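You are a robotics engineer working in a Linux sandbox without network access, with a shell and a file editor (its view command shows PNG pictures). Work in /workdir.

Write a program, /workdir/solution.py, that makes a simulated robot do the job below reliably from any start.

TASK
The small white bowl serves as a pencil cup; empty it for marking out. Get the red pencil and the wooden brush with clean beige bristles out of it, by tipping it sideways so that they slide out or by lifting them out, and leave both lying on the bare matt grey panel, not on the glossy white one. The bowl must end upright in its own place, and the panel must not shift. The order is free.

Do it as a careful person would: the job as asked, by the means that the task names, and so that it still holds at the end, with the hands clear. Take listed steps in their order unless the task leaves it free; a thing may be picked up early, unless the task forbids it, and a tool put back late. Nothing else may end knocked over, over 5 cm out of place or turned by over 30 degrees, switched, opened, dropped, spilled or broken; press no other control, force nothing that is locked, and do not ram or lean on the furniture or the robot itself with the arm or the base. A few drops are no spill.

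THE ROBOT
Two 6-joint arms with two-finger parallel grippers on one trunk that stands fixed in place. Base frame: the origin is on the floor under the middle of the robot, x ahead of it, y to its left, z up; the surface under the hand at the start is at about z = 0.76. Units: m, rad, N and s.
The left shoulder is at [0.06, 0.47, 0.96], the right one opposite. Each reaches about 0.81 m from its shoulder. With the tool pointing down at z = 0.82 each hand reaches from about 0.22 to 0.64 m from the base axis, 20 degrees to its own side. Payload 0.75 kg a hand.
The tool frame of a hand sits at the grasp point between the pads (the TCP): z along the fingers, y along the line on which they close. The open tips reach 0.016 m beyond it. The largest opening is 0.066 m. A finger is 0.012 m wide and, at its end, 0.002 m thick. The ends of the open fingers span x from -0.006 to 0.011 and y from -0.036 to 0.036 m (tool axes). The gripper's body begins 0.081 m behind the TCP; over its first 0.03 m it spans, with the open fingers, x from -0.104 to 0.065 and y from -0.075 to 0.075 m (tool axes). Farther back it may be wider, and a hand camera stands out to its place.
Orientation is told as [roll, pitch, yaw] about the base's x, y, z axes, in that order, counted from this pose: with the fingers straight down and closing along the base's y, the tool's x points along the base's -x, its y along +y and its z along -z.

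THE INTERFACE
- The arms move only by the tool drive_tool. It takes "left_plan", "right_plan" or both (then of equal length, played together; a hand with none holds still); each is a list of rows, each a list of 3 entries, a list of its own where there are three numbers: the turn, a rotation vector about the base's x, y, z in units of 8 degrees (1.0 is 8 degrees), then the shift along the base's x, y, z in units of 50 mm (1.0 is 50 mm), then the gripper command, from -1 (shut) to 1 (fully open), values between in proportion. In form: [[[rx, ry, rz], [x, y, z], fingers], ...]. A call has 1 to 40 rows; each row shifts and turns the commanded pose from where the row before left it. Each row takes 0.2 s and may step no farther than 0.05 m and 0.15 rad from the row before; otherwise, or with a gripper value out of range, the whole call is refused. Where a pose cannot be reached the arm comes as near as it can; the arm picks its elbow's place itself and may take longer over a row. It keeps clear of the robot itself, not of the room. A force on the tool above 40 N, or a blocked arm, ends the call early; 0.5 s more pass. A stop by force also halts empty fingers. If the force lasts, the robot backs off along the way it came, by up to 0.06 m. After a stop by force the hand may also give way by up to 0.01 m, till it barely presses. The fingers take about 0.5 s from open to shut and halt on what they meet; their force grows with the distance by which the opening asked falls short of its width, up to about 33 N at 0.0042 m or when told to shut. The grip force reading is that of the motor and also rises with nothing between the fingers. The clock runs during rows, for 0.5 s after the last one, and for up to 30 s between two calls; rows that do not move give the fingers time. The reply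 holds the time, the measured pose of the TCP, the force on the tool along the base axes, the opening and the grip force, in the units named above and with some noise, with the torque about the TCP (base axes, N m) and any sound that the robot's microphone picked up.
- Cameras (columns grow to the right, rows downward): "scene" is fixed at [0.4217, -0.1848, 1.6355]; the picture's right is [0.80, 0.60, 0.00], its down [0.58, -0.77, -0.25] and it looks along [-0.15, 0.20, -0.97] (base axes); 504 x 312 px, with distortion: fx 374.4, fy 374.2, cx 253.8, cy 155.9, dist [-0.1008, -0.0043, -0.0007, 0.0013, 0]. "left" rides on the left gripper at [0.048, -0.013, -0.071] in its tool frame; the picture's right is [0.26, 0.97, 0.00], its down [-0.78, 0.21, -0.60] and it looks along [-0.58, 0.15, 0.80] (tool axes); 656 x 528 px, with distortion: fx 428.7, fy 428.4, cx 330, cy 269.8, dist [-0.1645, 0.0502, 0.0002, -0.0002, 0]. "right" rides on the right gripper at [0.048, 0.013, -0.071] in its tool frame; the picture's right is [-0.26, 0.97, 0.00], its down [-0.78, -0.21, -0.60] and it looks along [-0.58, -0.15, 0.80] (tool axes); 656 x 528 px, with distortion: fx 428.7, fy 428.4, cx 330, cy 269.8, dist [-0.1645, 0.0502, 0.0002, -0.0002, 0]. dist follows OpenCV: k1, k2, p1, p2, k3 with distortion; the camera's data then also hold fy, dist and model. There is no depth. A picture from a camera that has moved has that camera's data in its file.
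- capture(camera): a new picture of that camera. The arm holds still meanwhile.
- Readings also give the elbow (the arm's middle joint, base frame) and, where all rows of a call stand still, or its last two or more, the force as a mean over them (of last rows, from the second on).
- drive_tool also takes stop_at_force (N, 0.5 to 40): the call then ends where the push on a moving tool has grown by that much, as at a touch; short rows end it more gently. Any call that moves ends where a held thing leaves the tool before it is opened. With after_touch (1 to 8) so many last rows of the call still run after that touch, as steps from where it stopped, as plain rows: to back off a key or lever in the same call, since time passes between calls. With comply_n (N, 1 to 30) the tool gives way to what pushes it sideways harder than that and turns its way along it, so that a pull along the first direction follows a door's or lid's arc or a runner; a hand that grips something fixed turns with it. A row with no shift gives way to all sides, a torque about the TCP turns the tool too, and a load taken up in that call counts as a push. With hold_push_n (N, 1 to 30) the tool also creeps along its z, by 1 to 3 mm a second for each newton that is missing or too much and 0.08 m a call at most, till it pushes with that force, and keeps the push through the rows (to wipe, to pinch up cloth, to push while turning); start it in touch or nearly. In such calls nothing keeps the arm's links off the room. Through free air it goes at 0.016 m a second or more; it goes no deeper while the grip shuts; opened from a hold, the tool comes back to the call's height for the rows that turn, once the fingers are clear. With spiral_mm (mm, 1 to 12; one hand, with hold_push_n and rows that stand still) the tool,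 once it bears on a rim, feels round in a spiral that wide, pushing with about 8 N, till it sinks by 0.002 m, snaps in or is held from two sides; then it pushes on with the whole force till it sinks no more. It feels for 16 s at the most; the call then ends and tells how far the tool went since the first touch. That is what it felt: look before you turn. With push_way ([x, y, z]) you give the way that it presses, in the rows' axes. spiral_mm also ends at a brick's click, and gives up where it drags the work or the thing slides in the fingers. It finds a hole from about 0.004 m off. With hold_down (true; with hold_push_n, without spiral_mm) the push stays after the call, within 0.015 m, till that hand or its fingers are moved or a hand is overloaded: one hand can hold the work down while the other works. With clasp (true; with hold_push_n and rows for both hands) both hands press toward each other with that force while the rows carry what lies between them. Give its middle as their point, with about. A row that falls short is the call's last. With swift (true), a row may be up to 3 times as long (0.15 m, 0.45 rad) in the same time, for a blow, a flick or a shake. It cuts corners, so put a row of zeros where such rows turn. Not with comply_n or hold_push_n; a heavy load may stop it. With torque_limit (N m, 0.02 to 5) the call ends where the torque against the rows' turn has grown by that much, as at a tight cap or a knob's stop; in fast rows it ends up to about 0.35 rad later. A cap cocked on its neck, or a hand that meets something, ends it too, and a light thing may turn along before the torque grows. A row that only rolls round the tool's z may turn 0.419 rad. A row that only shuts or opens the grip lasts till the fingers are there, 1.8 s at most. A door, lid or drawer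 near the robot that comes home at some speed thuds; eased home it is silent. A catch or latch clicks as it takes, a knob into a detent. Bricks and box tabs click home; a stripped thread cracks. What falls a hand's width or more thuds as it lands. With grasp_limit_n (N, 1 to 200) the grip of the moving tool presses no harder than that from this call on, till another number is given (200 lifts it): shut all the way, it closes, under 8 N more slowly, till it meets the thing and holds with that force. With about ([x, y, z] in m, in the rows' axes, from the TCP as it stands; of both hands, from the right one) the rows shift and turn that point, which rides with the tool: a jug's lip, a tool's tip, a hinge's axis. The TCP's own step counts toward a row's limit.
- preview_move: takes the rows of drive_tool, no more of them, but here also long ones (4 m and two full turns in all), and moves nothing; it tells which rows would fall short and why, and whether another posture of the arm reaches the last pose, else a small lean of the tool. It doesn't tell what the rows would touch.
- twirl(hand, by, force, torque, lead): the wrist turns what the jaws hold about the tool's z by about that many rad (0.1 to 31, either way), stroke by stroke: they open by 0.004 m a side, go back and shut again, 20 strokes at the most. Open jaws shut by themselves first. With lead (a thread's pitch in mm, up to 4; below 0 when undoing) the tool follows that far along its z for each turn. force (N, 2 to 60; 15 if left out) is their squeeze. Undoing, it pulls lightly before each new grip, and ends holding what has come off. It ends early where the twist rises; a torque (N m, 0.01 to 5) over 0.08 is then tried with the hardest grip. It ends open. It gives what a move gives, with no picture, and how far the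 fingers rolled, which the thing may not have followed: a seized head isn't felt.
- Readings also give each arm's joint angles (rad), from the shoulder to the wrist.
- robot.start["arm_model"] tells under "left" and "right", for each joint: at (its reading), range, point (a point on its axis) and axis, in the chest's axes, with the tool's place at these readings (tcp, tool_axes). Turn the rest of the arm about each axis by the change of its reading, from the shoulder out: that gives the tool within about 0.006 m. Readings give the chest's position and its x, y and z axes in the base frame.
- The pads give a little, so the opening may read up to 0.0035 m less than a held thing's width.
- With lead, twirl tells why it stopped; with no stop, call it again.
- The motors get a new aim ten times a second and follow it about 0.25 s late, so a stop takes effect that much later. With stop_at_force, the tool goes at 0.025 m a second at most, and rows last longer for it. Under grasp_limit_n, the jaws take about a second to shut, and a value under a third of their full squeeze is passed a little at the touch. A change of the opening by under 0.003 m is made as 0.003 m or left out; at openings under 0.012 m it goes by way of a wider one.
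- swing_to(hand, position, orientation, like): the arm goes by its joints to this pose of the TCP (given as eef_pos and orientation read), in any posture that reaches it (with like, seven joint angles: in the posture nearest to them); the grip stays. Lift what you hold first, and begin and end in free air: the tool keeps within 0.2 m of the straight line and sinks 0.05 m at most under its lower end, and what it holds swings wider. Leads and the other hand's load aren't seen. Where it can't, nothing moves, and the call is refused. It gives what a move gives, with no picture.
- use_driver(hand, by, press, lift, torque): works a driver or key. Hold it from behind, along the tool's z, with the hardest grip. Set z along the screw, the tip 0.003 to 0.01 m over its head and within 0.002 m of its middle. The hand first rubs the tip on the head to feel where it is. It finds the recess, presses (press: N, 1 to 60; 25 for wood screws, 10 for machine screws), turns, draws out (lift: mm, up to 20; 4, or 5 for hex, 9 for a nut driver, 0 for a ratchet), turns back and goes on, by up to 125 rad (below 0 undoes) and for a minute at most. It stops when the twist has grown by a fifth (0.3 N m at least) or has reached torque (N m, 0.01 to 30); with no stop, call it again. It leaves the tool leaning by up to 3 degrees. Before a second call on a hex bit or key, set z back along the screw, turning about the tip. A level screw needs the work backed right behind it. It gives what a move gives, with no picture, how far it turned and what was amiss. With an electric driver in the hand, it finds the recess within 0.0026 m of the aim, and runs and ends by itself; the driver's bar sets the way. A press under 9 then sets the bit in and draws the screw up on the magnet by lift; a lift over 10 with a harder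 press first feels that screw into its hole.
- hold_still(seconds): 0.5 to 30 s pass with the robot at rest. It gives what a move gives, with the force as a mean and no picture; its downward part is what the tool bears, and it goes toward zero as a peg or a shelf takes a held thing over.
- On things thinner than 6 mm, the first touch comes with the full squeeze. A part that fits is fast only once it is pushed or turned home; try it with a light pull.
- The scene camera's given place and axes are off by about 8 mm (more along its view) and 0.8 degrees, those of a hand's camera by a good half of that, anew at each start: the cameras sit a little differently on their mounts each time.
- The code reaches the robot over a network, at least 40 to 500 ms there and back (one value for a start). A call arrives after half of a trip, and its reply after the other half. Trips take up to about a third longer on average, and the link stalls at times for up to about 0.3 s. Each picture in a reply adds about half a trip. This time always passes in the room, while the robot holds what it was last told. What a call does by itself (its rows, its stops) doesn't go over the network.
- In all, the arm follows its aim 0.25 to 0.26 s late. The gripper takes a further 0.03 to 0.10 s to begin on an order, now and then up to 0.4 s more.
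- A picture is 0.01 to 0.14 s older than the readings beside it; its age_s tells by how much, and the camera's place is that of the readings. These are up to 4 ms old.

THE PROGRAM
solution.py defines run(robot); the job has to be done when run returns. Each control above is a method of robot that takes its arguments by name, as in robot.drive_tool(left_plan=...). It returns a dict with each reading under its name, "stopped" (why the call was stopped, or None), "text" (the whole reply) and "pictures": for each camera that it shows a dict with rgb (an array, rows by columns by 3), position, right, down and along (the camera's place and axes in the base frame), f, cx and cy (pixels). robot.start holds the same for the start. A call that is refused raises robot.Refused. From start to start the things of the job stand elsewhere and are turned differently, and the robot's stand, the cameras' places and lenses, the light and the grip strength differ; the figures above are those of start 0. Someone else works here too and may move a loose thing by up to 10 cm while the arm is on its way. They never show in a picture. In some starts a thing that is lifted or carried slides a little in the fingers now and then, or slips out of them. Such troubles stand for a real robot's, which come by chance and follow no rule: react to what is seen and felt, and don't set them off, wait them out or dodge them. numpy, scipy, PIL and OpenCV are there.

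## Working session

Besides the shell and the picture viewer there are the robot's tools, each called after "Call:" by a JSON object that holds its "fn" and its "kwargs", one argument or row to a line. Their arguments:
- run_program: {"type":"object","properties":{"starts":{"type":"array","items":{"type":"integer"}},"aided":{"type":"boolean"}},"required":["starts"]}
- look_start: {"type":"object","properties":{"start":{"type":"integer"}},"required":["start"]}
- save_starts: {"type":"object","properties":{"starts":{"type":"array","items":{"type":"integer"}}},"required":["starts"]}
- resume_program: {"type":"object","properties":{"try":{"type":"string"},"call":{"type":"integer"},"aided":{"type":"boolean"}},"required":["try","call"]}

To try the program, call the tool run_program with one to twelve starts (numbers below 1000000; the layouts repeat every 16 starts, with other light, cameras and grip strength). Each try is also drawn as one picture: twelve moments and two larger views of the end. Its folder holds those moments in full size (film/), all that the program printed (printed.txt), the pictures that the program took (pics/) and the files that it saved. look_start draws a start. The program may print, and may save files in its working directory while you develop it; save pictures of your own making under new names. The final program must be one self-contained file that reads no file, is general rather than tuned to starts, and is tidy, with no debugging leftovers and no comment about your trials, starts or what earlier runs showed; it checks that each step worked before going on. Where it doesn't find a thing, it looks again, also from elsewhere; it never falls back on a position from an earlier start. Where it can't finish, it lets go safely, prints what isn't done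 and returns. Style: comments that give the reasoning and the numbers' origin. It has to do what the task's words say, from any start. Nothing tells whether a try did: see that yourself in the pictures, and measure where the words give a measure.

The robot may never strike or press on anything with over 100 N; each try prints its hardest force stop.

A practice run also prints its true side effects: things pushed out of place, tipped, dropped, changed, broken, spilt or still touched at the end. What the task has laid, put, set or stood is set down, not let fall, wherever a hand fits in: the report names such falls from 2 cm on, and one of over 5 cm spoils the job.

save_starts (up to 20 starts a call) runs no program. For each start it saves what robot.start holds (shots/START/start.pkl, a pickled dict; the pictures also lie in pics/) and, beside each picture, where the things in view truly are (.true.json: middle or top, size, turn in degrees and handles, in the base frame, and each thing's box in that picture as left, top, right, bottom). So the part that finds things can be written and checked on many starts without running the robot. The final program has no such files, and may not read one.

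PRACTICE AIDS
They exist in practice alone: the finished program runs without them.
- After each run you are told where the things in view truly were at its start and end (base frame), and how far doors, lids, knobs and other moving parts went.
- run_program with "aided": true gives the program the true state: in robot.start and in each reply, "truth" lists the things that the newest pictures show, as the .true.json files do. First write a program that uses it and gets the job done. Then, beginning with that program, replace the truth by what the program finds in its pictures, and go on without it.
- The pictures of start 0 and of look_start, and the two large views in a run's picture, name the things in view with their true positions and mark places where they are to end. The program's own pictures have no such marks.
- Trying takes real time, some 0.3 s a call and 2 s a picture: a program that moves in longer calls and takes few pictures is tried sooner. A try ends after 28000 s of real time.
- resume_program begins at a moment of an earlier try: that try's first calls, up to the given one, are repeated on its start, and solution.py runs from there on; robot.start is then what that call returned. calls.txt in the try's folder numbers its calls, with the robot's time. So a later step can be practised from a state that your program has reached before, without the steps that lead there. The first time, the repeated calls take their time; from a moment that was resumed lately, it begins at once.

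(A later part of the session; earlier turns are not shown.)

```bash
cd /workdir && sed -n 1,440p solution.py
```

```text
"""Lift the red pencil and the clean brush out of the bowl and lay them on the grey panel.

The scene camera says roughly where things are. A hand then measures them with its own camera,
because only that camera is fixed to the fingers. One "stick" (pencil or brush) at a time is taken,
carried and set down, and the bench is surveyed anew after each move, so a slip or a thing that
somebody has shifted merely leads to another round. The bowl itself is never gripped.
Units are m, rad and s, in the base frame.
"""
from contextlib import suppress
from copy import copy
from dataclasses import dataclass, replace
from itertools import product

import cv2
import numpy as np
from scipy import ndimage
from scipy.optimize import least_squares, lsq_linear
from scipy.spatial import cKDTree
from scipy.spatial.transform import Rotation

UP = np.array([0.0, 0.0, 1.0])
FINGERS_DOWN = np.diag([-1.0, 1.0, -1.0])  # tool axes at orientation [0, 0, 0]

# The bench and the things' own sizes; where they stand is always taken from pictures.
TABLE_Z = 0.760
PANEL_Z = TABLE_Z + 0.008
PANEL_HALF = np.array([0.149, 0.191]) / 2
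RIM_Z = TABLE_Z + 0.051
BOWL_RADIUS = 0.059
BOWL_WALL = ((0.0, 0.028, 0.046, 0.055, 0.0575), (0.004, 0.004, 0.018, 0.035, 0.049))  # radius, height

# The gripper, from the robot's description.
FULL_OPENING = 0.066
TIP_REACH = 0.016  # the tips end this far beyond the TCP
TIP_HALF_WIDTH = 0.006


class Setback(Exception):
    """A step did not work out; the job goes on from a fresh look at the bench."""


def unit(v):
    return v / np.linalg.norm(v, axis=-1, keepdims=True)


def wrap(angle, period=2 * np.pi):
    return (angle + period / 2) % period - period / 2


def turn(vector):
    """Rotation matrix of a rotation vector."""
    return cv2.Rodrigues(np.asarray(vector, float))[0]


def turn_vector(matrix):
    return Rotation.from_matrix(matrix).as_rotvec()


def heading(yaw, rise=0.0):
    return np.array([np.cos(yaw) * np.cos(rise), np.sin(yaw) * np.cos(rise), np.sin(rise)])


def axes_along(x):
    """Axes with the given x, a level y and z pointing downward."""
    y = unit(np.cross(x, UP))
    return np.stack([x, y, np.cross(x, y)], axis=-1)


def ramp(value, low, high):
    """0 at low, 1 at high, and in proportion between."""
    return np.clip((value - low) / (high - low), 0.0, 1.0)


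@dataclass(frozen=True)
class Kind:
    """The pencil or the brush. Places along it count from its middle toward its blunt end."""
    name: str
    length: float
    thickness: float
    gripped: float  # the most that shut fingers read on it; the pads give a little
    widths: tuple  # places along it, and its widths there
    paint: tuple   # where its long one-coloured part begins and ends

    def width(self, place):
        return np.interp(place, *self.widths)


PENCIL = Kind("pencil", length=0.172, thickness=0.0075, gripped=0.007,
              widths=((-0.086, -0.070), (0.002, 0.008)), paint=(-0.073, 0.062))
BRUSH = Kind("brush", length=0.165, thickness=0.008, gripped=0.015,
             widths=((-0.025, -0.005, 0.010, 0.050), (0.017, 0.013, 0.013, 0.017)), paint=(-0.031, 0.0825))
KINDS = (PENCIL, BRUSH)


@dataclass(frozen=True)
class Stick:
    """Where the pencil or the brush is; axis points to its blunt end."""
    kind: Kind
    middle: np.ndarray
    axis: np.ndarray

    def at(self, place):
        return self.middle + np.multiply.outer(place, self.axis)

    def line(self, count=25):
        return self.at(np.linspace(-0.5, 0.5, count) * self.kind.length)

    def shifted(self, shift):
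        return replace(self, middle=self.middle + shift)


@dataclass(frozen=True)
class Panel:
    """The grey panel's top face; yaw is the direction of its short side."""
    middle: np.ndarray
    yaw: float

    def local(self, points):
        return ((points - self.middle) @ turn(self.yaw * UP))[..., :2]

    def world(self, local):
        return self.middle + local @ turn(self.yaw * UP)[:, :2].T

    def margin(self, points):
        """How far inside the edge the points are, seen from above."""
        return (PANEL_HALF - np.abs(self.local(points))).min(axis=-1)


# ---------------------------------------------------------------------------- seeing

class Picture:
    """A picture, the camera's pose, and its colours as log ratios against the blue mat's."""

    def __init__(self, data):
        self.lens = np.array([[data["f"], 0, data["cx"]], [0, data["fy"], data["cy"]], [0, 0, 1.0]])
        self.distortion = np.asarray(data["dist"], float)
        self.place = np.array(data["position"], float)
        self.axes = Rotation.from_matrix(np.array([data["right"], data["down"], data["along"]]).T).as_matrix()
        self.tcp = None  # set for a hand's camera

        # The offset of 6 grey levels keeps the grain of dark pixels out of the ratios.
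        logs = np.log(cv2.GaussianBlur(data["rgb"].astype(np.float32), (0, 0), 0.8) + 6)
        red, green, blue = np.moveaxis(logs, -1, 0)
        warm, yellow = red - green, green - blue
        # The mat is the least red of the bright things; its colour stands for light and cast.
        bright = green > np.percentile(green, 90) - 0.7
        smooth = cv2.blur(warm, (7, 7))
        mat = bright & (smooth <= np.percentile(smooth[bright], 25))
        self.warm, self.yellow, self.light = (a - np.median(a[mat]) for a in (warm, yellow, green))

        # The robot is black, and its parts always reach in from the picture's border.
        dark = (self.light < -0.65) & (self.warm < 0.3) & (self.yellow < 0.3)
        labels, _ = ndimage.label(np.pad(ndimage.binary_opening(dark, border_value=1), 1, constant_values=True))
        self.hidden = labels[1:-1, 1:-1] == labels[0, 0]

    def colour(self, kind):
        """How much each pixel looks like the kind's paint. Sun and shade move warm and yellow
        alike, so differences of the two hold in both. Mat, bowl and panel give up to 0.1, paint 0.35 and up."""
        if kind is PENCIL:
            return self.warm - self.yellow
        return (1.8 * self.yellow - 0.9 * self.warm) * (self.warm < 0.55)  # redder is the orange board

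    def greyness(self):
        """1 on grey and white things, 0 on the mat and on coloured or dark ones."""
        return (ramp(self.warm - 0.5 * self.yellow, 0.035, 0.085) * ramp(self.light, -1.2, -0.9)
                * ramp(np.maximum(self.warm, self.yellow), 0.45, 0.35))

    def project(self, points):
        """Pixels of points; those behind or far beside the camera land outside the picture."""
        local = (points - self.place) @ self.axes
        x, y = np.moveaxis(local[..., :2] / np.maximum(local[..., 2:], 1e-6), -1, 0)
        k1, k2, p1, p2 = self.distortion[:4]
        r2 = np.minimum(x * x + y * y, 1.5)
        gain = 1 + k1 * r2 + k2 * r2 * r2
        bent = np.stack([x * gain + 2 * p1 * x * y + p2 * (r2 + 2 * x * x),
                         y * gain + 2 * p2 * x * y + p1 * (r2 + 2 * y * y)], axis=-1)
        return np.where(r2[..., None] < 1.5, bent * np.diag(self.lens)[:2] + self.lens[:2, 2], -99.0)

    def rays(self, pixels):
        """Unit directions in which the pixels look."""
        flat = cv2.undistortPoints(np.asarray(pixels, float).reshape(-1, 1, 2), self.lens, self.distortion)[:, 0]
        return unit(np.c_[flat, np.ones(len(flat))]) @ self.axes.T

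    def on_plane(self, pixels, point, normal):
        rays = self.rays(pixels)
        slope = np.minimum(rays @ normal, -0.05)  # rays that miss the plane end far away
        return self.place + rays * (((point - self.place) @ normal) / slope)[:, None]

    def sample(self, image, points, unseen=np.nan):
        """The image's values at a grid of points, and `unseen` where they are out of sight."""
        pixels = self.project(points).astype(np.float32)
        masked = np.where(self.hidden, np.nan, image).astype(np.float32)
        values = cv2.remap(masked, pixels, None, cv2.INTER_LINEAR, borderValue=np.nan)
        return np.where(np.isnan(values), np.float32(unseen), values)


CELL = 0.002  # of the maps in which things are sought; about a pixel of the scene camera


def grid(z, near=None, reach=0.0):
    """Level grid of points round a place, or over all of the bench that the hands can reach."""
    (x0, y0), (x1, y1) = ((0.10, -0.65), (0.85, 0.65)) if near is None else (near[:2] - reach, near[:2] + reach)
    x, y = np.meshgrid(np.arange(x0, x1, CELL), np.arange(y0, y1, CELL), indexing="ij")
    return np.stack([x, y, np.full_like(x, z)], axis=-1)


def patch_contrast(grey, inside):
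    """For each cell of a greyness map: how much greyer it is just inside an outline than just outside.
    `inside` holds the distance inside the outline; the bands leave 3 mm for blur and perspective."""
    inner, outer = (inside > 0.003) & (inside < 0.020), (inside < -0.003) & (inside > -0.012)
    return cv2.filter2D(grey, -1, (inner / inner.sum() - outer / outer.sum()).astype(np.float32))


def kernel_points(reach):
    steps = np.arange(-round(reach / CELL), round(reach / CELL) + 1) * CELL
    return np.stack(np.meshgrid(steps, steps, [0.0], indexing="ij"), axis=-1)[:, :, 0]


def find_bowl(picture, near=None):
    """The middle of the bowl's rim, or None. The bowl is the only round grey patch of its size."""
    points = grid(RIM_Z, near, 0.12)
    grey = picture.sample(picture.greyness(), points, 0.5)
    score = patch_contrast(grey, BOWL_RADIUS - np.linalg.norm(kernel_points(0.075), axis=-1))
    best = np.unravel_index(score.argmax(), score.shape)
    return points[best] if score[best] > 0.55 else None


def find_panel(picture, near=None):
    """The grey panel, or None. The white panel lies on white paper, so it has no mat round it,
    and the paper is too large to fit the outline on more than two sides."""
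    points = grid(PANEL_Z, None if near is None else near.middle, 0.17)
    grey = picture.sample(picture.greyness(), points, 0.5)
    yaws = np.arange(0, 180, 3) if near is None else np.degrees(near.yaw) + np.arange(-12, 13, 3)
    found, highest = None, 0.65 if near is None else 0.25  # a near look may see only a part of it
    for yaw in np.radians(yaws):
        score = patch_contrast(grey, Panel(np.zeros(3), yaw).margin(kernel_points(0.135)))
        if near is not None:
            # What the picture leaves open stays as it was.
            score -= 2.0 * np.linalg.norm(points - near.middle, axis=-1).astype(np.float32)
        best = np.unravel_index(score.argmax(), score.shape)
        if score[best] > highest:
            found, highest = Panel(points[best], yaw), score[best]
    return found


def panel_edge_rays(picture, panel, reach):
    """Rays to the top face's edge, sought across the expected outline from the inside outward:
    the first sharp change of colour is the edge, whether the mat or the brown side follows."""
    step = 0.5 * np.linalg.norm(panel.middle - picture.place) / picture.lens[0, 0]  # half a pixel
    across = np.arange(-reach, reach, step)
    lines = []
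    for axis, sign in product((0, 1), (-1, 1)):
        along = np.arange(0.008 - PANEL_HALF[1 - axis], PANEL_HALF[1 - axis] - 0.008, 0.001)
        pair = np.meshgrid(sign * (PANEL_HALF[axis] + across), along[:len(along) // 4 * 4])
        lines.append(panel.world(np.stack(pair[::1 - 2 * axis], axis=-1)))
    points = np.concatenate(lines)
    # Four neighbouring lines are averaged against the grain; chroma changes less than light does.
    change = 0.0
    for image, weight in ((picture.warm, 1.0), (picture.yellow, 0.6), (picture.light, 0.25)):
        values = picture.sample(image, points).reshape(-1, 4, len(across)).mean(axis=1)
        change = change + (weight * ndimage.gaussian_filter1d(values, 1.5, axis=1, order=1)) ** 2
    change = np.sqrt(change)
    points = points.reshape(-1, 4, len(across), 3).mean(axis=1)
    rays = []
    for profile, line in zip(change, points):
        if np.isnan(profile).any() or profile.max() < 0.006:
            continue
        peak = np.argmax(profile > max(0.006, 0.35 * profile.max()))
        while peak + 1 < len(profile) and profile[peak + 1] > profile[peak]:
            peak += 1
        rays.append(line[peak] - picture.place)
    return unit(np.reshape(rays, (-1, 3)))


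@dataclass(frozen=True)
class Sighting:
    """A long patch of paint in a picture: its centre line's two ends, laid on an assumed plane."""
    picture: Picture
    ends: np.ndarray
    whole: tuple  # for each end: is it the paint's own end, and not cut off by a finger or the border
    width: float

    def reversed(self):
        return replace(self, ends=self.ends[::-1], whole=self.whole[::-1])

    @property
    def length(self):
        return np.linalg.norm(self.ends[1] - self.ends[0])

    @property
    def axis(self):
        return unit(self.ends[1] - self.ends[0])


def sightings(picture, kind, point, normal):
    """All patches with the kind's colour and about its width, measured on the given plane."""
    colour = np.where(picture.hidden, 0, picture.colour(kind))
    cut = ndimage.binary_dilation(picture.hidden, iterations=4, border_value=1)
    labels, _ = ndimage.label(colour > 0.17, np.ones((3, 3)))
    found = []
    for label, box in enumerate(ndimage.find_objects(labels), 1):
        patch = labels[box] == label
        if patch.sum() < 30:
            continue
        # The outline lies where the colour has fallen to half; this also sheds reflections.
        parts, _ = ndimage.label(patch & (colour[box] > 0.5 * np.percentile(colour[box][patch], 85)), np.ones((3, 3)))
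        rows, columns = np.nonzero(parts == np.bincount(parts[parts > 0]).argmax())
        rows, columns = rows + box[0].start, columns + box[1].start
        if len(rows) >= 30:
            points = picture.on_plane(np.c_[columns, rows], point, normal)
            found.append(centre_line(picture, points, cut[rows, columns], normal))
    widest = max(kind.widths[1])
    return [s for s in found if s and 0.3 * widest < s.width < 1.3 * widest + 0.004]


def centre_line(picture, points, cut, normal):
    """Fits a line through the middles of a patch's slices. It leaves out those that are cut off,
    and those that bulge because something of the same colour lies behind."""
    origin, count = np.median(points, axis=0), 20
    core = points[np.linalg.norm(points - origin, axis=1) < 0.05]
    if len(core) < 20:
        return None
    axis = np.linalg.svd(core - core.mean(axis=0), full_matrices=False)[2][0]
    side = np.cross(normal, axis)
    along, across = (points - origin) @ axis, (points - origin) @ side
    slices = ((along - along.min()) / (np.ptp(along) + 1e-9) * count).astype(int) == np.arange(count)[:, None]
    slices = slices[slices.any(axis=1)]
    if not 0.03 < np.ptp(along) < 0.25 or len(slices) < 8:
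        return None
    bounds = np.array([np.percentile(across[s], (1, 99)) for s in slices])
    places, middles, widths = np.array([along[s].mean() for s in slices]), bounds.mean(axis=1), np.ptp(bounds, axis=1)
    pixel = np.linalg.norm(origin - picture.place) / picture.lens[0, 0]
    sound = ~(slices & cut).any(axis=1) & (widths < 1.3 * np.median(widths) + 2 * pixel)
    used = np.flatnonzero(sound[1:-1]) + 1
    if len(used) < 5:
        return None
    line = np.array([0.0, np.median(middles[used])])
    for _ in range(4):
        errors = np.abs(np.polyval(line, places) - middles)
        line = np.polyfit(places[used], middles[used], 1, w=1 / (errors[used] + np.median(errors[used]) + 1e-5))
    sound &= errors < 0.002 + 1.5 * pixel
    limits = np.array([along.min(), along.max()])
    ends = origin + np.outer(limits, axis) + np.outer(np.polyval(line, limits), side)
    return Sighting(picture, ends, (sound[:2].all(), sound[-2:].all()), np.median(widths[used]))


def end_mark(sighting, kind):
    """How clearly a second patch of the colour follows beyond a metal ferrule at the sighting's end:
    the pencil's eraser, or beige bristles. Slats and the brush that is white with glue have none."""
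    beyond = np.arange(0.003, 0.045 if kind is BRUSH else 0.025, 0.001)
    points = sighting.ends[1] + np.outer(beyond, sighting.axis)
    colour = sighting.picture.sample(sighting.picture.colour(kind), points[None], 0.0)[0]
    return np.minimum(colour - 0.09, colour - np.minimum.accumulate(colour)).max()


def find_stick(picture, kind, bowl, panel):
    """A first estimate of the pencil or the brush anywhere in a picture, or None. In the bowl and on
    the panel there is nothing like them but each other; elsewhere they must show in full."""
    found = []
    for z in (RIM_Z, PANEL_Z):
        for sighting in sightings(picture, kind, z * UP, UP):
            in_bowl = np.linalg.norm((np.linspace(*sighting.ends, 9) - bowl)[:, :2], axis=1).min() < BOWL_RADIUS - 0.01
            share = sighting.length / np.ptp(kind.paint)
            marks = [end_mark(each, kind) for each in (sighting.reversed(), sighting)]
            in_full = share > 0.7 and all(sighting.whole) and (kind is PENCIL or max(marks) > 0.09)
            on_panel = panel.margin(sighting.ends.mean(axis=0)) > 0
            if in_bowl != (z == RIM_Z) or not 0.45 < share < 1.25 or not (in_bowl or on_panel or in_full):
                continue
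            # Order the ends toward the blunt one; where no mark shows, that is the outer one.
            remote = np.linalg.norm(sighting.ends - (bowl if in_bowl else panel.middle), axis=1)
            order = remote if max(marks) < 0.06 else marks if kind is PENCIL else marks[::-1]
            ends = sighting.ends[np.argsort(order)]
            stick = stick_through(kind, ends)
            if in_bowl:
                # With one end in the bowl it leans on the rim, rising by 0.35 of its length.
                inside = np.linalg.norm((stick.line(2) - bowl)[:, :2], axis=1) < BOWL_RADIUS
                raised = 0.35 * share * (int(inside[0]) - int(inside[1])) * np.array(kind.paint)
                rays = ends - picture.place
                stick = stick_through(kind, ends + rays * (raised / rays[:, 2])[:, None])
            found.append((abs(share - 1) - (in_bowl or on_panel), stick))
    return min(found, key=lambda pair: pair[0])[1] if found else None


def stick_through(kind, ends):
    axis = unit(ends[1] - ends[0])
    return Stick(kind, ends.mean(axis=0) - np.mean(kind.paint) * axis, axis)


def sight_stick(picture, guess):
    """The sighting that goes with an estimate, ordered toward the blunt end, or None."""
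    kind, frame = guess.kind, axes_along(guess.axis)
    found = []
    for sighting in sightings(picture, kind, guess.middle, -frame[:, 2]):
        sighting = sighting if sighting.axis @ guess.axis > 0 else sighting.reversed()
        along, across, _ = (sighting.ends.mean(axis=0) - guess.at(np.mean(kind.paint))) @ frame
        # The scene camera and the arm's readings together are off by up to 35 mm.
        if abs(across) < 0.04 and abs(along) < 0.06 and sighting.axis @ guess.axis > 0.9:
            found.append(sighting)
    return max(found, key=lambda s: s.length, default=None)


# ---------------------------------------------------------------------------- moving

JOINTS = [0, 1, 3, 4, 5, 6]  # the third of the seven readings is a fixed joint
# A joint rests off its command by its sag under the arm's weight, and trails it by its friction
# in the way that it last turned. At the shoulder a reversal makes 0.045 rad, or 2 cm at the hand.
SAG = np.array([0.0, 0.0275, 0.006, 0.001, 0.001, -0.001])
FRICTION = np.array([0.0025, 0.0225, 0.007, 0.003, 0.003, 0.005])


class Arm:
    """One arm with its gripper and camera.

    Poses given to and taken from it are true ones as far as is known: `error` holds the shift and
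    the turn about the TCP by which the hand lies off its readings, as found from the panel.
    """

    def __init__(self, robot, side):
        self.robot, self.side = robot, side
        start = robot.start
        model, chest = start["arm_model"][side], np.array(start["chest position"])
        self.zero = np.array(model["at"])[JOINTS]
        self.limits = np.array(model["range"])[JOINTS]
        self.pivots = np.array(model["point"])[JOINTS] + chest
        self.hinges = unit(np.array(model["axis"])[JOINTS])
        self.zero_tcp = np.array(model["tcp"]) + chest
        self.zero_axes = Rotation.from_matrix(np.array(model["tool_axes"]).T).as_matrix()
        self.shoulder, elbow, wrist = self.pivots[[1, 2, 4]]
        self.links = np.linalg.norm([elbow - self.shoulder, wrist - elbow, self.zero_tcp - wrist], axis=1)
        # The elbow stays bent by 0.45 rad: a straighter arm no longer follows small steps.
        self.span = self.links[:2].sum() * np.cos(0.45 / 2)

        self.error, self.levelled = np.zeros(6), False
        self.opening = FULL_OPENING
        self.read(start)
        self.command = self.read_tcp, self.read_axes
        self.in_step = False  # is the robot's own command known exactly?
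        self.sag, self.way = SAG, np.ones(6)

        camera = Picture(start["pictures"][side])
```

```bash
cd /workdir && python - <<'E'
from PIL import Image, ImageDraw
import numpy as np
r='runs/030_start80/pics/'
names=['082_scene','102_scene','092_right','094_right','096_right','098_right']
ims=[Image.open(r+n+'.png').convert('RGB') for n in names]
W=Image.new('RGB',(1512,468+304))
for i in range(2):
    t=ims[i].resize((756,468),Image.BICUBIC); ImageDraw.Draw(t).text((4,4),names[i],fill=(255,255,0)); W.paste(t,(756*i,0))
for i in range(4):
    t=ims[2+i].resize((378,304),Image.BICUBIC); ImageDraw.Draw(t).text((4,4),names[2+i],fill=(255,255,0)); W.paste(t,(378*i,468))
W.save('view/s80.png')
E
```

```text
(no output)
```

```bash
cd /workdir && sed -n 440,880p solution.py
```

```text
        camera = Picture(start["pictures"][side])
        self.mount = (camera.place - self.read_tcp) @ self.read_axes
        self.mount_axes = self.read_axes.T @ camera.axes
        self.mount_shift = np.zeros(3)
        self.finger_mask = camera.hidden

    def read(self, reply):
        self.joints = np.array(reply[self.side + "_joint angles"])[JOINTS]
        self.read_tcp = np.array(reply[self.side + "_eef_pos"])
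        self.read_axes = Rotation.from_euler("xyz", reply[self.side + "_orientation"]).as_matrix() @ FINGERS_DOWN
        self.grip_width = reply[self.side + "_grip_width"]

    @property
    def tcp(self):
        return self.read_tcp + self.error[:3]

    @property
    def axes(self):
        return turn(self.error[3:]) @ self.read_axes

    @property
    def holding(self):
        """Shut fingers read 4 mm or more on the pencil, and next to nothing when empty."""
        return self.opening == 0 and self.grip_width > 0.0025

    def forward(self, joints):
        """TCP, tool axes and Jacobian at these joint angles."""
        rotation, shift, hinges, pivots = np.eye(3), np.zeros(3), [], []
        for hinge, pivot, angle in zip(self.hinges, self.pivots, joints - self.zero):
            hinges.append(rotation @ hinge)
            pivots.append(rotation @ pivot + shift)
            step = turn(hinge * angle)
            rotation, shift = rotation @ step, shift + rotation @ (pivot - step @ pivot)
        tcp = rotation @ self.zero_tcp + shift
        return tcp, rotation @ self.zero_axes, np.hstack([np.cross(hinges, tcp - pivots), hinges]).T

    def inverse(self, tcp, axes, joints):
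        """Joint angles for a pose, in the posture of the given ones."""
        for _ in range(60):
            at, turned, jacobian = self.forward(joints)
            miss = np.r_[tcp - at, turn_vector(axes @ turned.T)]
            if np.abs(miss).max() < 2e-5:
                return joints
            step = np.linalg.solve(jacobian.T @ jacobian + 1e-5 * np.eye(6), jacobian.T @ miss)
            joints = np.clip(joints + step / max(1.0, np.abs(step).max() / 0.2), *self.limits.T)
        raise Setback(f"the {self.side} arm cannot reach {np.round(tcp, 2)}")

    def as_read(self, tcp, axes):
        return tcp - self.error[:3], turn(-self.error[3:]) @ axes

    def wrist(self, tcp, axes):
        """The wrist's place, from the shoulder, for one pose or many."""
        tcp, axes = self.as_read(tcp, axes)
        return tcp - self.links[2] * axes[..., 2] - self.shoulder

    def twist(self, tcp, axes):
        """Splits a pose's turn into the fingers' lean from the vertical and the roll about them,
        counted from the arm's own direction, as the last joint counts it."""
        wrist = self.wrist(tcp, axes)
        x, z = axes[..., 0], axes[..., 2]
        upright_x = x - (z - UP) * (-x[..., 2:] / (1 - z[..., 2:]))
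        roll = wrap(np.arctan2(-upright_x[..., 1], -upright_x[..., 0]) - np.arctan2(wrist[..., 1], wrist[..., 0]))
        return z[..., :2], roll

    def reaches(self, tcp, axes, spare=0.0):
        """Whether the arm takes these poses well: not stretched, folded or near a singular wrist."""
        wrist = self.wrist(tcp, axes)
        distance = np.linalg.norm(wrist, axis=-1)
        slope = np.arcsin(wrist[..., 2] / distance) - np.arccos(np.minimum(distance / self.links[:2].sum(), 1))
        forearm = unit(wrist * [1, 1, 0]) * np.cos(slope)[..., None] + UP * np.sin(slope)[..., None]
        bend = (forearm * axes[..., 2]).sum(axis=-1)
        return ((0.27 < distance) & (distance < self.span - spare) & (-0.4 < bend) & (bend < 0.88)
                & (np.abs(self.twist(tcp, axes)[1]) < 2.6))

    def within_reach(self, tcp, axes):
        """The TCP, drawn level toward the shoulder as far as the arm's length demands."""
        wrist = self.wrist(tcp, axes)
        excess = np.linalg.norm(wrist[:2]) - np.sqrt(max(self.span ** 2 - wrist[2] ** 2, 0.0))
        return tcp - max(excess, 0.0) * unit(wrist * [1, 1, 0])

    def path(self, start, goal, pace):
        """Poses along a straight line. The hand turns the way round that its last joint allows."""
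        (lean0, roll0), (lean1, roll1) = self.twist(*start), self.twist(*goal)
        yaw0, yaw1 = (roll + np.arctan2(*self.wrist(*pose)[1::-1]) for roll, pose in ((roll0, start), (roll1, goal)))
        angle = abs(yaw1 - yaw0) + np.linalg.norm(lean1 - lean0)
        count = int(max(np.linalg.norm(goal[0] - start[0]) / pace, angle / (5 * pace))) + 1
        for share in np.arange(1, count + 1) / count:
            lean = lean0 + share * (lean1 - lean0)
            tilt = turn(np.array([lean[1], -lean[0], 0.0]) / np.sinc(np.arcsin(np.linalg.norm(lean)) / np.pi))
            yaw = yaw0 + share * (yaw1 - yaw0)
            yield start[0] + share * (goal[0] - start[0]), tilt @ turn(yaw * UP) @ FINGERS_DOWN

    def move(self, *poses, pace=0.022, fine=False):
        """Goes through the poses, by `pace` per row, with each joint's sag and friction added to the
        command. A fine move is a short one, for which the sag just measured still holds."""
        rows, joints, before = [], self.joints, self.joints
        sag, way, command = self.sag if fine else SAG, self.way, self.command
        for start, goal in zip(((self.tcp, self.axes),) + poses, poses):
            for pose in self.path(start, goal, pace):
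                stations = [joints, self.inverse(*self.as_read(*pose), joints)]
                joints = stations[1]
                turning = np.abs(joints - before) > 0.003  # less is within the encoders' steps
                shoulder, way = way[1], np.where(turning, np.sign(joints - before), way)
                before = np.where(turning, joints, before)
                # The shoulder takes up its slack in a row of its own, or the other joints would run ahead.
                for station in stations[int(way[1] == shoulder):]:
                    aim = self.forward(station - sag + way * FRICTION)[:2]
                    rows += self.rows(command, aim)
                    command = aim
        self.drive(rows + 2 * fine * self.rows(command, command))
        self.command, self.way, self.sag = command, way, sag + self.joints - joints

    def approach(self, tcp, axes, direction, stops):
        """Comes down to a pose along a direction, halting at these distances before it. Each leg makes
        up for what the last one left over. The shoulder does not reverse, as that would spoil it;
        the hand rather leans a trifle: a degree counts as a millimetre."""
        weights = np.array([1.0, 1.0, 1.0, 0.06, 0.06, 0.06])
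        for distance in stops:
            goal, goal_axes = self.as_read(tcp - distance * direction, axes)
            joints = self.joints
            for _ in range(3):
                at, turned, jacobian = self.forward(joints)
                miss = np.r_[goal - at, turn_vector(goal_axes @ turned.T)] + jacobian @ (joints - self.joints)
                joints = self.joints + lsq_linear(np.vstack([jacobian * weights[:, None], 0.005 * np.eye(6)]),
                                                  np.r_[miss * weights, np.zeros(6)], ([-1, 0, -1, -1, -1, -1], 1)).x
            at, turned, _ = self.forward(joints)
            self.move((at + self.error[:3], turn(self.error[3:]) @ turned), pace=0.008, fine=True)

    def rows(self, start, goal):
        rotation, shift = turn_vector(goal[1] @ start[1].T), goal[0] - start[0]
        count = int(max(np.linalg.norm(rotation) / 0.145, np.linalg.norm(shift) / 0.048)) + 1
        return [[(rotation / count / np.radians(8)).tolist(), (shift / count / 0.05).tolist(),
                 2 * self.opening / FULL_OPENING - 1]] * count

    def drive(self, rows):
        for first in range(0, len(rows), 40):
            reply = self.robot.drive_tool(**{self.side + "_plan": rows[first:first + 40]})
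            self.read(reply)
            if reply["stopped"]:
                # A stop leaves the command about where the hand is.
                self.command, self.in_step = (self.read_tcp, self.read_axes), False
                self.sag = self.way * FRICTION
                raise Setback(f"the {self.side} arm stopped: {reply['stopped']}")

    def grip(self, opening):
        self.opening = opening
        self.drive(self.rows(self.command, self.command))

    def park(self):
        """Ahead of its own shoulder and high up, the hand is clear of the work and of the scene camera's
        view. Rows only add to a command that is not told; a swing to the same place makes it known."""
        place = self.shoulder + [0.25, 0.0, 0.04]
        if np.linalg.norm(self.read_tcp - place) > 0.04 or self.opening < FULL_OPENING:
            self.opening = FULL_OPENING
            self.move((place + self.error[:3], turn(self.error[3:]) @ FINGERS_DOWN), pace=0.03)
        if not self.in_step:
            reply = self.robot.swing_to(hand=self.side, position=place.tolist(), orientation=[0.0, 0.0, 0.0],
                                        like=np.insert(self.joints, 2, 0.0).tolist())
            self.read(reply)
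            self.command, self.in_step = (place, FINGERS_DOWN), not reply["stopped"]

    def rise(self, height):
        if self.tcp[2] < height:
            self.move((self.within_reach(np.r_[self.tcp[:2], height], self.axes), self.axes))

    def sink_and_open(self):
        """Lets go of a thing without a plan: straight down, till it touches or is just over the panel's height.
        Friction alone changes the force reading by 15 N or more as the arm sets off, hence the high stop."""
        low = np.r_[self.command[0][:2], PANEL_Z + TIP_REACH + 0.015], self.command[1]
        reply = self.robot.drive_tool(**{self.side + "_plan": self.rows(self.command, low)}, stop_at_force=25)
        self.read(reply)
        self.command, self.in_step = (self.read_tcp, self.read_axes), False
        self.grip(self.grip_width + 0.01)

    def look(self):
        """A picture from the wide open hand, with the best estimate of the camera's true pose."""
        picture = Picture(self.robot.capture(camera=self.side)["pictures"][self.side])
        self.read_axes = picture.axes @ self.mount_axes.T
        self.read_tcp = picture.place - self.read_axes @ self.mount
        # Only the fingers are dark in every picture; shadows and dark things behind them drop out.
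        self.finger_mask = self.finger_mask & picture.hidden
        picture.hidden &= ndimage.binary_dilation(self.finger_mask, iterations=8)
        self.align_camera(picture)
        picture.tcp = self.tcp
        picture.place = self.tcp + self.axes @ (self.mount + self.mount_shift)
        picture.axes = self.axes @ self.mount_axes
        return picture

    def align_camera(self, picture):
        """The camera sits up to a centimetre off its given place. The two fingertips' corners are
        known points of the hand, so their pixels tell by how much."""
        corners = np.array([[TIP_HALF_WIDTH, side * FULL_OPENING / 2, TIP_REACH] for side in (-1, 1)])

        def pixels(points, shift=0.0):
            return picture.project(self.read_tcp + (points - shift) @ self.read_axes.T)

        rows, columns = np.nonzero(ndimage.binary_opening(self.finger_mask, iterations=2))
        dark, seen = np.c_[columns, rows], []
        for corner in corners:
            expected = pixels(corner)
            outward = unit(pixels(corner + [0.001, -0.001 * np.sign(corner[1]), 0.0]) - expected)
            near = dark[np.linalg.norm(dark - expected, axis=1) < 90]
            if len(near) < 100:
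                return
            seen.append(near[np.argsort(near @ outward)[-3:]].mean(axis=0) + 1.5 * outward)
        fit = least_squares(lambda shift: (pixels(corners, shift) - seen).ravel(), np.zeros(3), x_scale=0.01)
        if np.abs(fit.fun).max() < 5 and np.linalg.norm(fit.x) < 0.025:
            self.mount_shift = fit.x


# ---------------------------------------------------------------------------- measuring

def shifted_rays(picture, rays, error):
    """A hand camera's place and rays if the hand lay off by `error` (shift, turn about the TCP)."""
    rotation = turn(error[3:])
    return picture.tcp + error[:3] + rotation @ (picture.place - picture.tcp), rays @ rotation.T


def measure_panel(arm, picture, guess):
    """Fits the panel to its edges in a hand's picture, or returns None. As the panel is level and its
    size known, the edges also tell the hand's true height and lean, which go into arm.error."""
    found = find_panel(picture, guess)
    if found is None:
        return None
    # The unknowns' likely sizes: the panel's shift and yaw, then the hand's height and lean.
    # Readings are off by millimetres and degrees at first, and then drift a little with posture.
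    sizes = np.r_[0.01, 0.01, 0.06, [0.002, 0.012, 0.012] if arm.levelled else [0.006, 0.06, 0.06]]

    def unpack(x):
        return Panel(found.middle + [x[0], x[1], 0.0], found.yaw + x[2]), np.r_[0.0, 0.0, x[3:], 0.0]

    def misses(x, rays):
        panel, error = unpack(x)
        place, rays = shifted_rays(picture, rays, error)
        ranges = (PANEL_Z - place[2]) / rays[:, 2]
        return panel.margin(place + rays * ranges[:, None]) / ranges * picture.lens[0, 0]

    x, rays = np.zeros(6), panel_edge_rays(picture, found, 0.014)
    if len(rays) < 20:
        return None
    for pixels in (10.0, 3.0, 1.0):
        # Edge points far off the outline (a thing lying across it, a shadow) lose their weight.
        x = least_squares(lambda x: np.r_[0.7 * np.arcsinh(misses(x, rays) / pixels), x / sizes], x, x_scale=0.01).x
    if (np.abs(misses(x, rays)) < 2).sum() < max(20, 0.5 * len(rays)):
        return None
    panel, error = unpack(x)
    arm.error[2] += error[2]
    arm.error[3:] = turn_vector(turn(error[3:]) @ turn(arm.error[3:]))
    return panel


def measure_stick(seen, guess):
    """Fits a stick to its sightings from several places of one hand. Depth comes from the parallax
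    and from the paint's known length. The result holds for the hand as it stood at the last one.
    Returns the stick and the misfit, which is large if it has moved between the pictures."""
    kind, pictures = guess.kind, [sighting.picture for sighting in seen]
    yaw, rise = np.arctan2(guess.axis[1], guess.axis[0]), np.arcsin(guess.axis[2])
    rays = [unit(sighting.ends - sighting.picture.place) for sighting in seen]
    # The unknowns count in their likely sizes: the stick's shift, yaw and rise, the arm's yaw, and the
    # drift of the hand's error up to the next picture. That error of some 0.05 rad turns with the hand.
    sizes = [[0.03, 0.03, 0.02, 0.2, 0.3, 0.05]]
    for this, then in zip(pictures, pictures[1:]):
        way, angle = np.linalg.norm(then.tcp - this.tcp), np.linalg.norm(turn_vector(this.axes.T @ then.axes))
        sizes.append(np.repeat([0.0003 + 0.008 * way + 0.005 * angle, 0.001 + 0.03 * way + 0.03 * angle], 3))

    def unpack(x):
        (*shift, swing, tilt, arm_yaw), *drifts = x.reshape(-1, 6) * sizes
        errors = np.cumsum([np.zeros(6)] + drifts[::-1], axis=0)[::-1]
        errors[:, :3] += np.cross(arm_yaw * UP, [picture.tcp - pictures[-1].tcp for picture in pictures])
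        return Stick(kind, guess.middle + shift, heading(yaw + swing, rise + tilt)), errors

    def misses(x):
        (stick, errors), result = unpack(x), [x]
        for sighting, pair, error in zip(seen, rays, errors):
            place, pair = shifted_rays(sighting.picture, pair, error)
            gap = place - stick.middle
            for ray, whole, paint, outward in zip(pair, sighting.whole, kind.paint, (-1, 1)):
                cosine = ray @ stick.axis
                sine = np.sqrt(1 - cosine ** 2)
                beyond = (gap @ stick.axis - cosine * (gap @ ray)) / sine - paint * sine
                # Seen aslant, the paint's far end shows by its upper edge, and the handle's butt by its lower.
                edge = 1.0 if outward * cosine > 0 else -0.5 if kind is BRUSH and outward > 0 else 0.0
                beyond -= 0.5 * kind.thickness * cosine * edge
                # The centre line is seen to 0.4 mm; an end to 2 mm, but now and then it is far off.
                beside = gap @ np.cross(ray, stick.axis) / sine
                result.append([beside / 0.0004, whole * 1.5 * np.arcsinh(beyond / 0.002)])
        return np.concatenate(result)

    fit = least_squares(misses, np.zeros(6 * len(seen)))
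    return unpack(fit.x)[0], np.sqrt(2 * fit.cost)


# ---------------------------------------------------------------------------- planning

BITE = 0.0085    # the stick's axis lies this far above the fingertips: a sure hold, and little to fall
PLAY = 0.005     # between each finger and the stick, on the way in and out
CLEAR_Z = 0.865  # a TCP this high clears all things; the tallest is a stick that leans on the rim (0.845)


@dataclass(frozen=True)
class Bench:
    """What is known of the things; sticks maps each kind that was found to its place."""
    picture: Picture
    panel: Panel
    bowl: np.ndarray
    sticks: dict

    def floor(self, point):
        return PANEL_Z if self.panel.margin(point) > -0.005 else TABLE_Z

    def others(self, kind):
        return [stick for stick in self.sticks.values() if stick.kind is not kind]

    def aligned(self, panel):
        """The same bench as a camera has it that sees the panel there."""
        shift, picture = panel.middle - self.panel.middle, copy(self.picture)
        picture.place = picture.place + shift
        sticks = {kind: stick.shifted(shift) for kind, stick in self.sticks.items()}
        return Bench(picture, panel, self.bowl + shift, sticks)


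@dataclass(frozen=True)
class Hold:
    """How a hand holds a stick: the stick in the tool's axes."""
    arm: Arm
    stick: Stick

    @property
    def place(self):
        """Where along the stick the fingertips are."""
        return ((TIP_REACH - BITE) * UP - self.stick.middle) @ self.stick.axis

    @property
    def opening(self):
        return self.stick.kind.width(self.place + np.array([-1, 1]) * TIP_HALF_WIDTH).max() + 2 * PLAY

    @property
    def swing(self):
        """If the stick slides in the fingers, its longer part swings down: that part's length, and the angle to
        allow for. This grows with the weight's lever, from 35 degrees at the middle to plumb at 4 cm off it."""
        return self.stick.kind.length / 2 + abs(self.place), min(0.6 + (self.place / 0.04) ** 2, np.pi / 2)

    def pose(self, middle, axis):
        """The hand's pose that has the stick at this place; for one place or many."""
        own = self.stick.axis
        side = np.array([0.0, np.sign(own[0]), 0.0])
        axes = axes_along(axis) @ np.array([own, side, np.cross(own, side)])
        return middle - axes @ self.stick.middle, axes

    def placed(self, tcp, axes):
        """Where the stick is with the hand in this pose."""
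        return Stick(self.stick.kind, tcp + axes @ self.stick.middle, axes @ self.stick.axis)


def gripper_points(opening):
    """Points on the fingers, which taper to their tips, and on the underside of the gripper's body."""
    fingers = [(x * (TIP_HALF_WIDTH + 0.15 * d), side * (opening / 2 + outer * (0.002 + 0.41 * d)), TIP_REACH - d)
               for d in (0, 0.004, 0.008, 0.013, 0.02, 0.03, 0.045, 0.06)
               for x, side, outer in product((-1, 0, 1), (-1, 1), (0, 1))]
    body = [(x, y, -0.078) for x in np.linspace(-0.104, 0.065, 9) for y in np.linspace(-0.075, 0.075, 7)
            if abs(x) < 0.045 or abs(y) < 0.03]
    return np.array(fingers), np.array(body)


def bowl_distance(points, bowl):
    wall = np.array([np.interp(np.linspace(0, 4, 41), range(5), part) for part in BOWL_WALL]).T
    section = np.stack([np.linalg.norm((points - bowl)[..., :2], axis=-1), points[..., 2] - TABLE_Z], axis=-1)
    return cKDTree(wall).query(section)[0] - 0.003  # the wall's half thickness


def stick_distance(points, stick):
    place = np.clip((points - stick.middle) @ stick.axis, -stick.kind.length / 2, stick.kind.length / 2)
    return np.linalg.norm(points - stick.at(place), axis=-1) - stick.kind.width(place) / 2


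def clearance(hold, tcp, axes, bench, opening=None, wedging=False):
    """The room that the hand has to spare in a pose; negative if it is too tight. When it is
    wedging, a finger may push the other stick aside, which just gives way, but never the bowl."""
    fingers, body = (tcp + points @ axes.T for points in gripper_points(opening or hold.opening))
    room = [bowl_distance(fingers, bench.bowl).min() - 0.004, bowl_distance(body, bench.bowl).min() - 0.012,
            body[:, 2].min() - PANEL_Z - 0.02]
    for other in bench.others(hold.stick.kind):
        room += [stick_distance(body, other).min() - 0.012] + [stick_distance(fingers, other).min()] * (not wedging)
    return min(room)


def gap_beside(hold, tcp, axes, other):
    """The gap between the two sticks where a finger passes, and the side (the tool's y) that it is on."""
    places = np.linspace(-0.5, 0.5, 60) * other.kind.length
    x, y, z = ((other.at(places) - tcp) @ axes).T
    gaps = np.abs(y) - other.kind.width(places) / 2 - (hold.opening / 2 - PLAY)
    gaps[(np.abs(x) > TIP_HALF_WIDTH + 0.008) | (z > TIP_REACH + other.kind.thickness)] = np.inf
    return gaps.min(), np.sign(y[gaps.argmin()])


def lies_under(stick, other):
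    apart = other.line(50)[:, None] - stick.line(50)
    return ((np.linalg.norm(apart[..., :2], axis=-1) < 0.008) & (apart[..., 2] > 0.004)).any()


def strain(arm, tcp, axes):
    """A cost for working in these poses: the hand had better be upright and untwisted, the arm not stretched."""
    lean = np.arccos(np.minimum(-axes[..., 2, 2], 1.0))
    stretch = ramp(np.linalg.norm(arm.wrist(tcp, axes), axis=-1), arm.span - 0.03, arm.span)
    raised = tcp + UP * np.maximum(CLEAR_Z - tcp[..., 2:], 0.03)
    usable = arm.reaches(tcp, axes) & arm.reaches(raised, axes) & (lean < 0.66)
    return np.where(usable, (lean / 0.6) ** 2 + 0.4 * stretch + 0.06 * arm.twist(tcp, axes)[1] ** 2, np.inf)


def lies_flat(stick):
    return stick.middle[2] < PANEL_Z + 0.015 and abs(stick.axis[2]) < 0.15


def lies_on(stick, panel):
    """Wholly on the panel, to within the 3 mm that a survey can tell."""
    return lies_flat(stick) and panel.margin(stick.line()).min() > -0.003


def grasps(arm, stick, bench):
    """All ways in which the arm can take the stick, each with its cost."""
    kind, flat, others = stick.kind, lies_flat(stick), bench.others(stick.kind)
    covered = any(lies_under(stick, other) for other in others)  # lifting it would fling the other off
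    bite = kind.thickness / 2 + 0.0015 if flat else BITE  # the tips just bear on the top under it
    for place, way, lean in product(np.arange(-0.060, 0.066, 0.005), (-1, 1), np.radians(np.arange(-35, 36, 5))):
        axis = np.array([way * np.cos(lean), 0.0, -way * np.sin(lean)])
        hold = Hold(arm, Stick(kind, (TIP_REACH - bite) * UP - place * axis, axis))
        tcp, axes = hold.pose(stick.middle, stick.axis)
        # Held far from its middle, a stick swings down as soon as it slides in the fingers.
        # Off a flat top a leaning finger would get only one corner beside the stick.
        cost = strain(arm, tcp, axes) + (place / 0.018) ** 2 + (lean / (0.2 if flat else 0.8)) ** 2
        if not np.isfinite(cost) or (flat and abs(lean) > 0.36):
            continue
        # Where the paint ends the brush's flat ferrule begins, which would roll it onto its edge.
        cost += 5.0 * ramp(place, kind.paint[0] + 0.015, kind.paint[0])
        # At the panel's edge a single fingertip would bear on it, and drag it along as it shuts.
        cost += 3.0 * (flat and abs(bench.panel.margin(stick.at(place))) < hold.opening / 2 + 0.008)
        gap, side = min((gap_beside(hold, tcp, axes, other) for other in others), default=(np.inf, 0))
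        # Where the two lie close, as after a slip, the fingertip aims at the middle of the gap.
        aside = side * np.clip(PLAY + 0.001 - gap / 2, 0, PLAY - 0.001)
        hold = replace(hold, stick=hold.stick.shifted([0.0, aside, 0.0]))
        room = clearance(hold, *hold.pose(stick.middle, stick.axis), bench, wedging=True)
```

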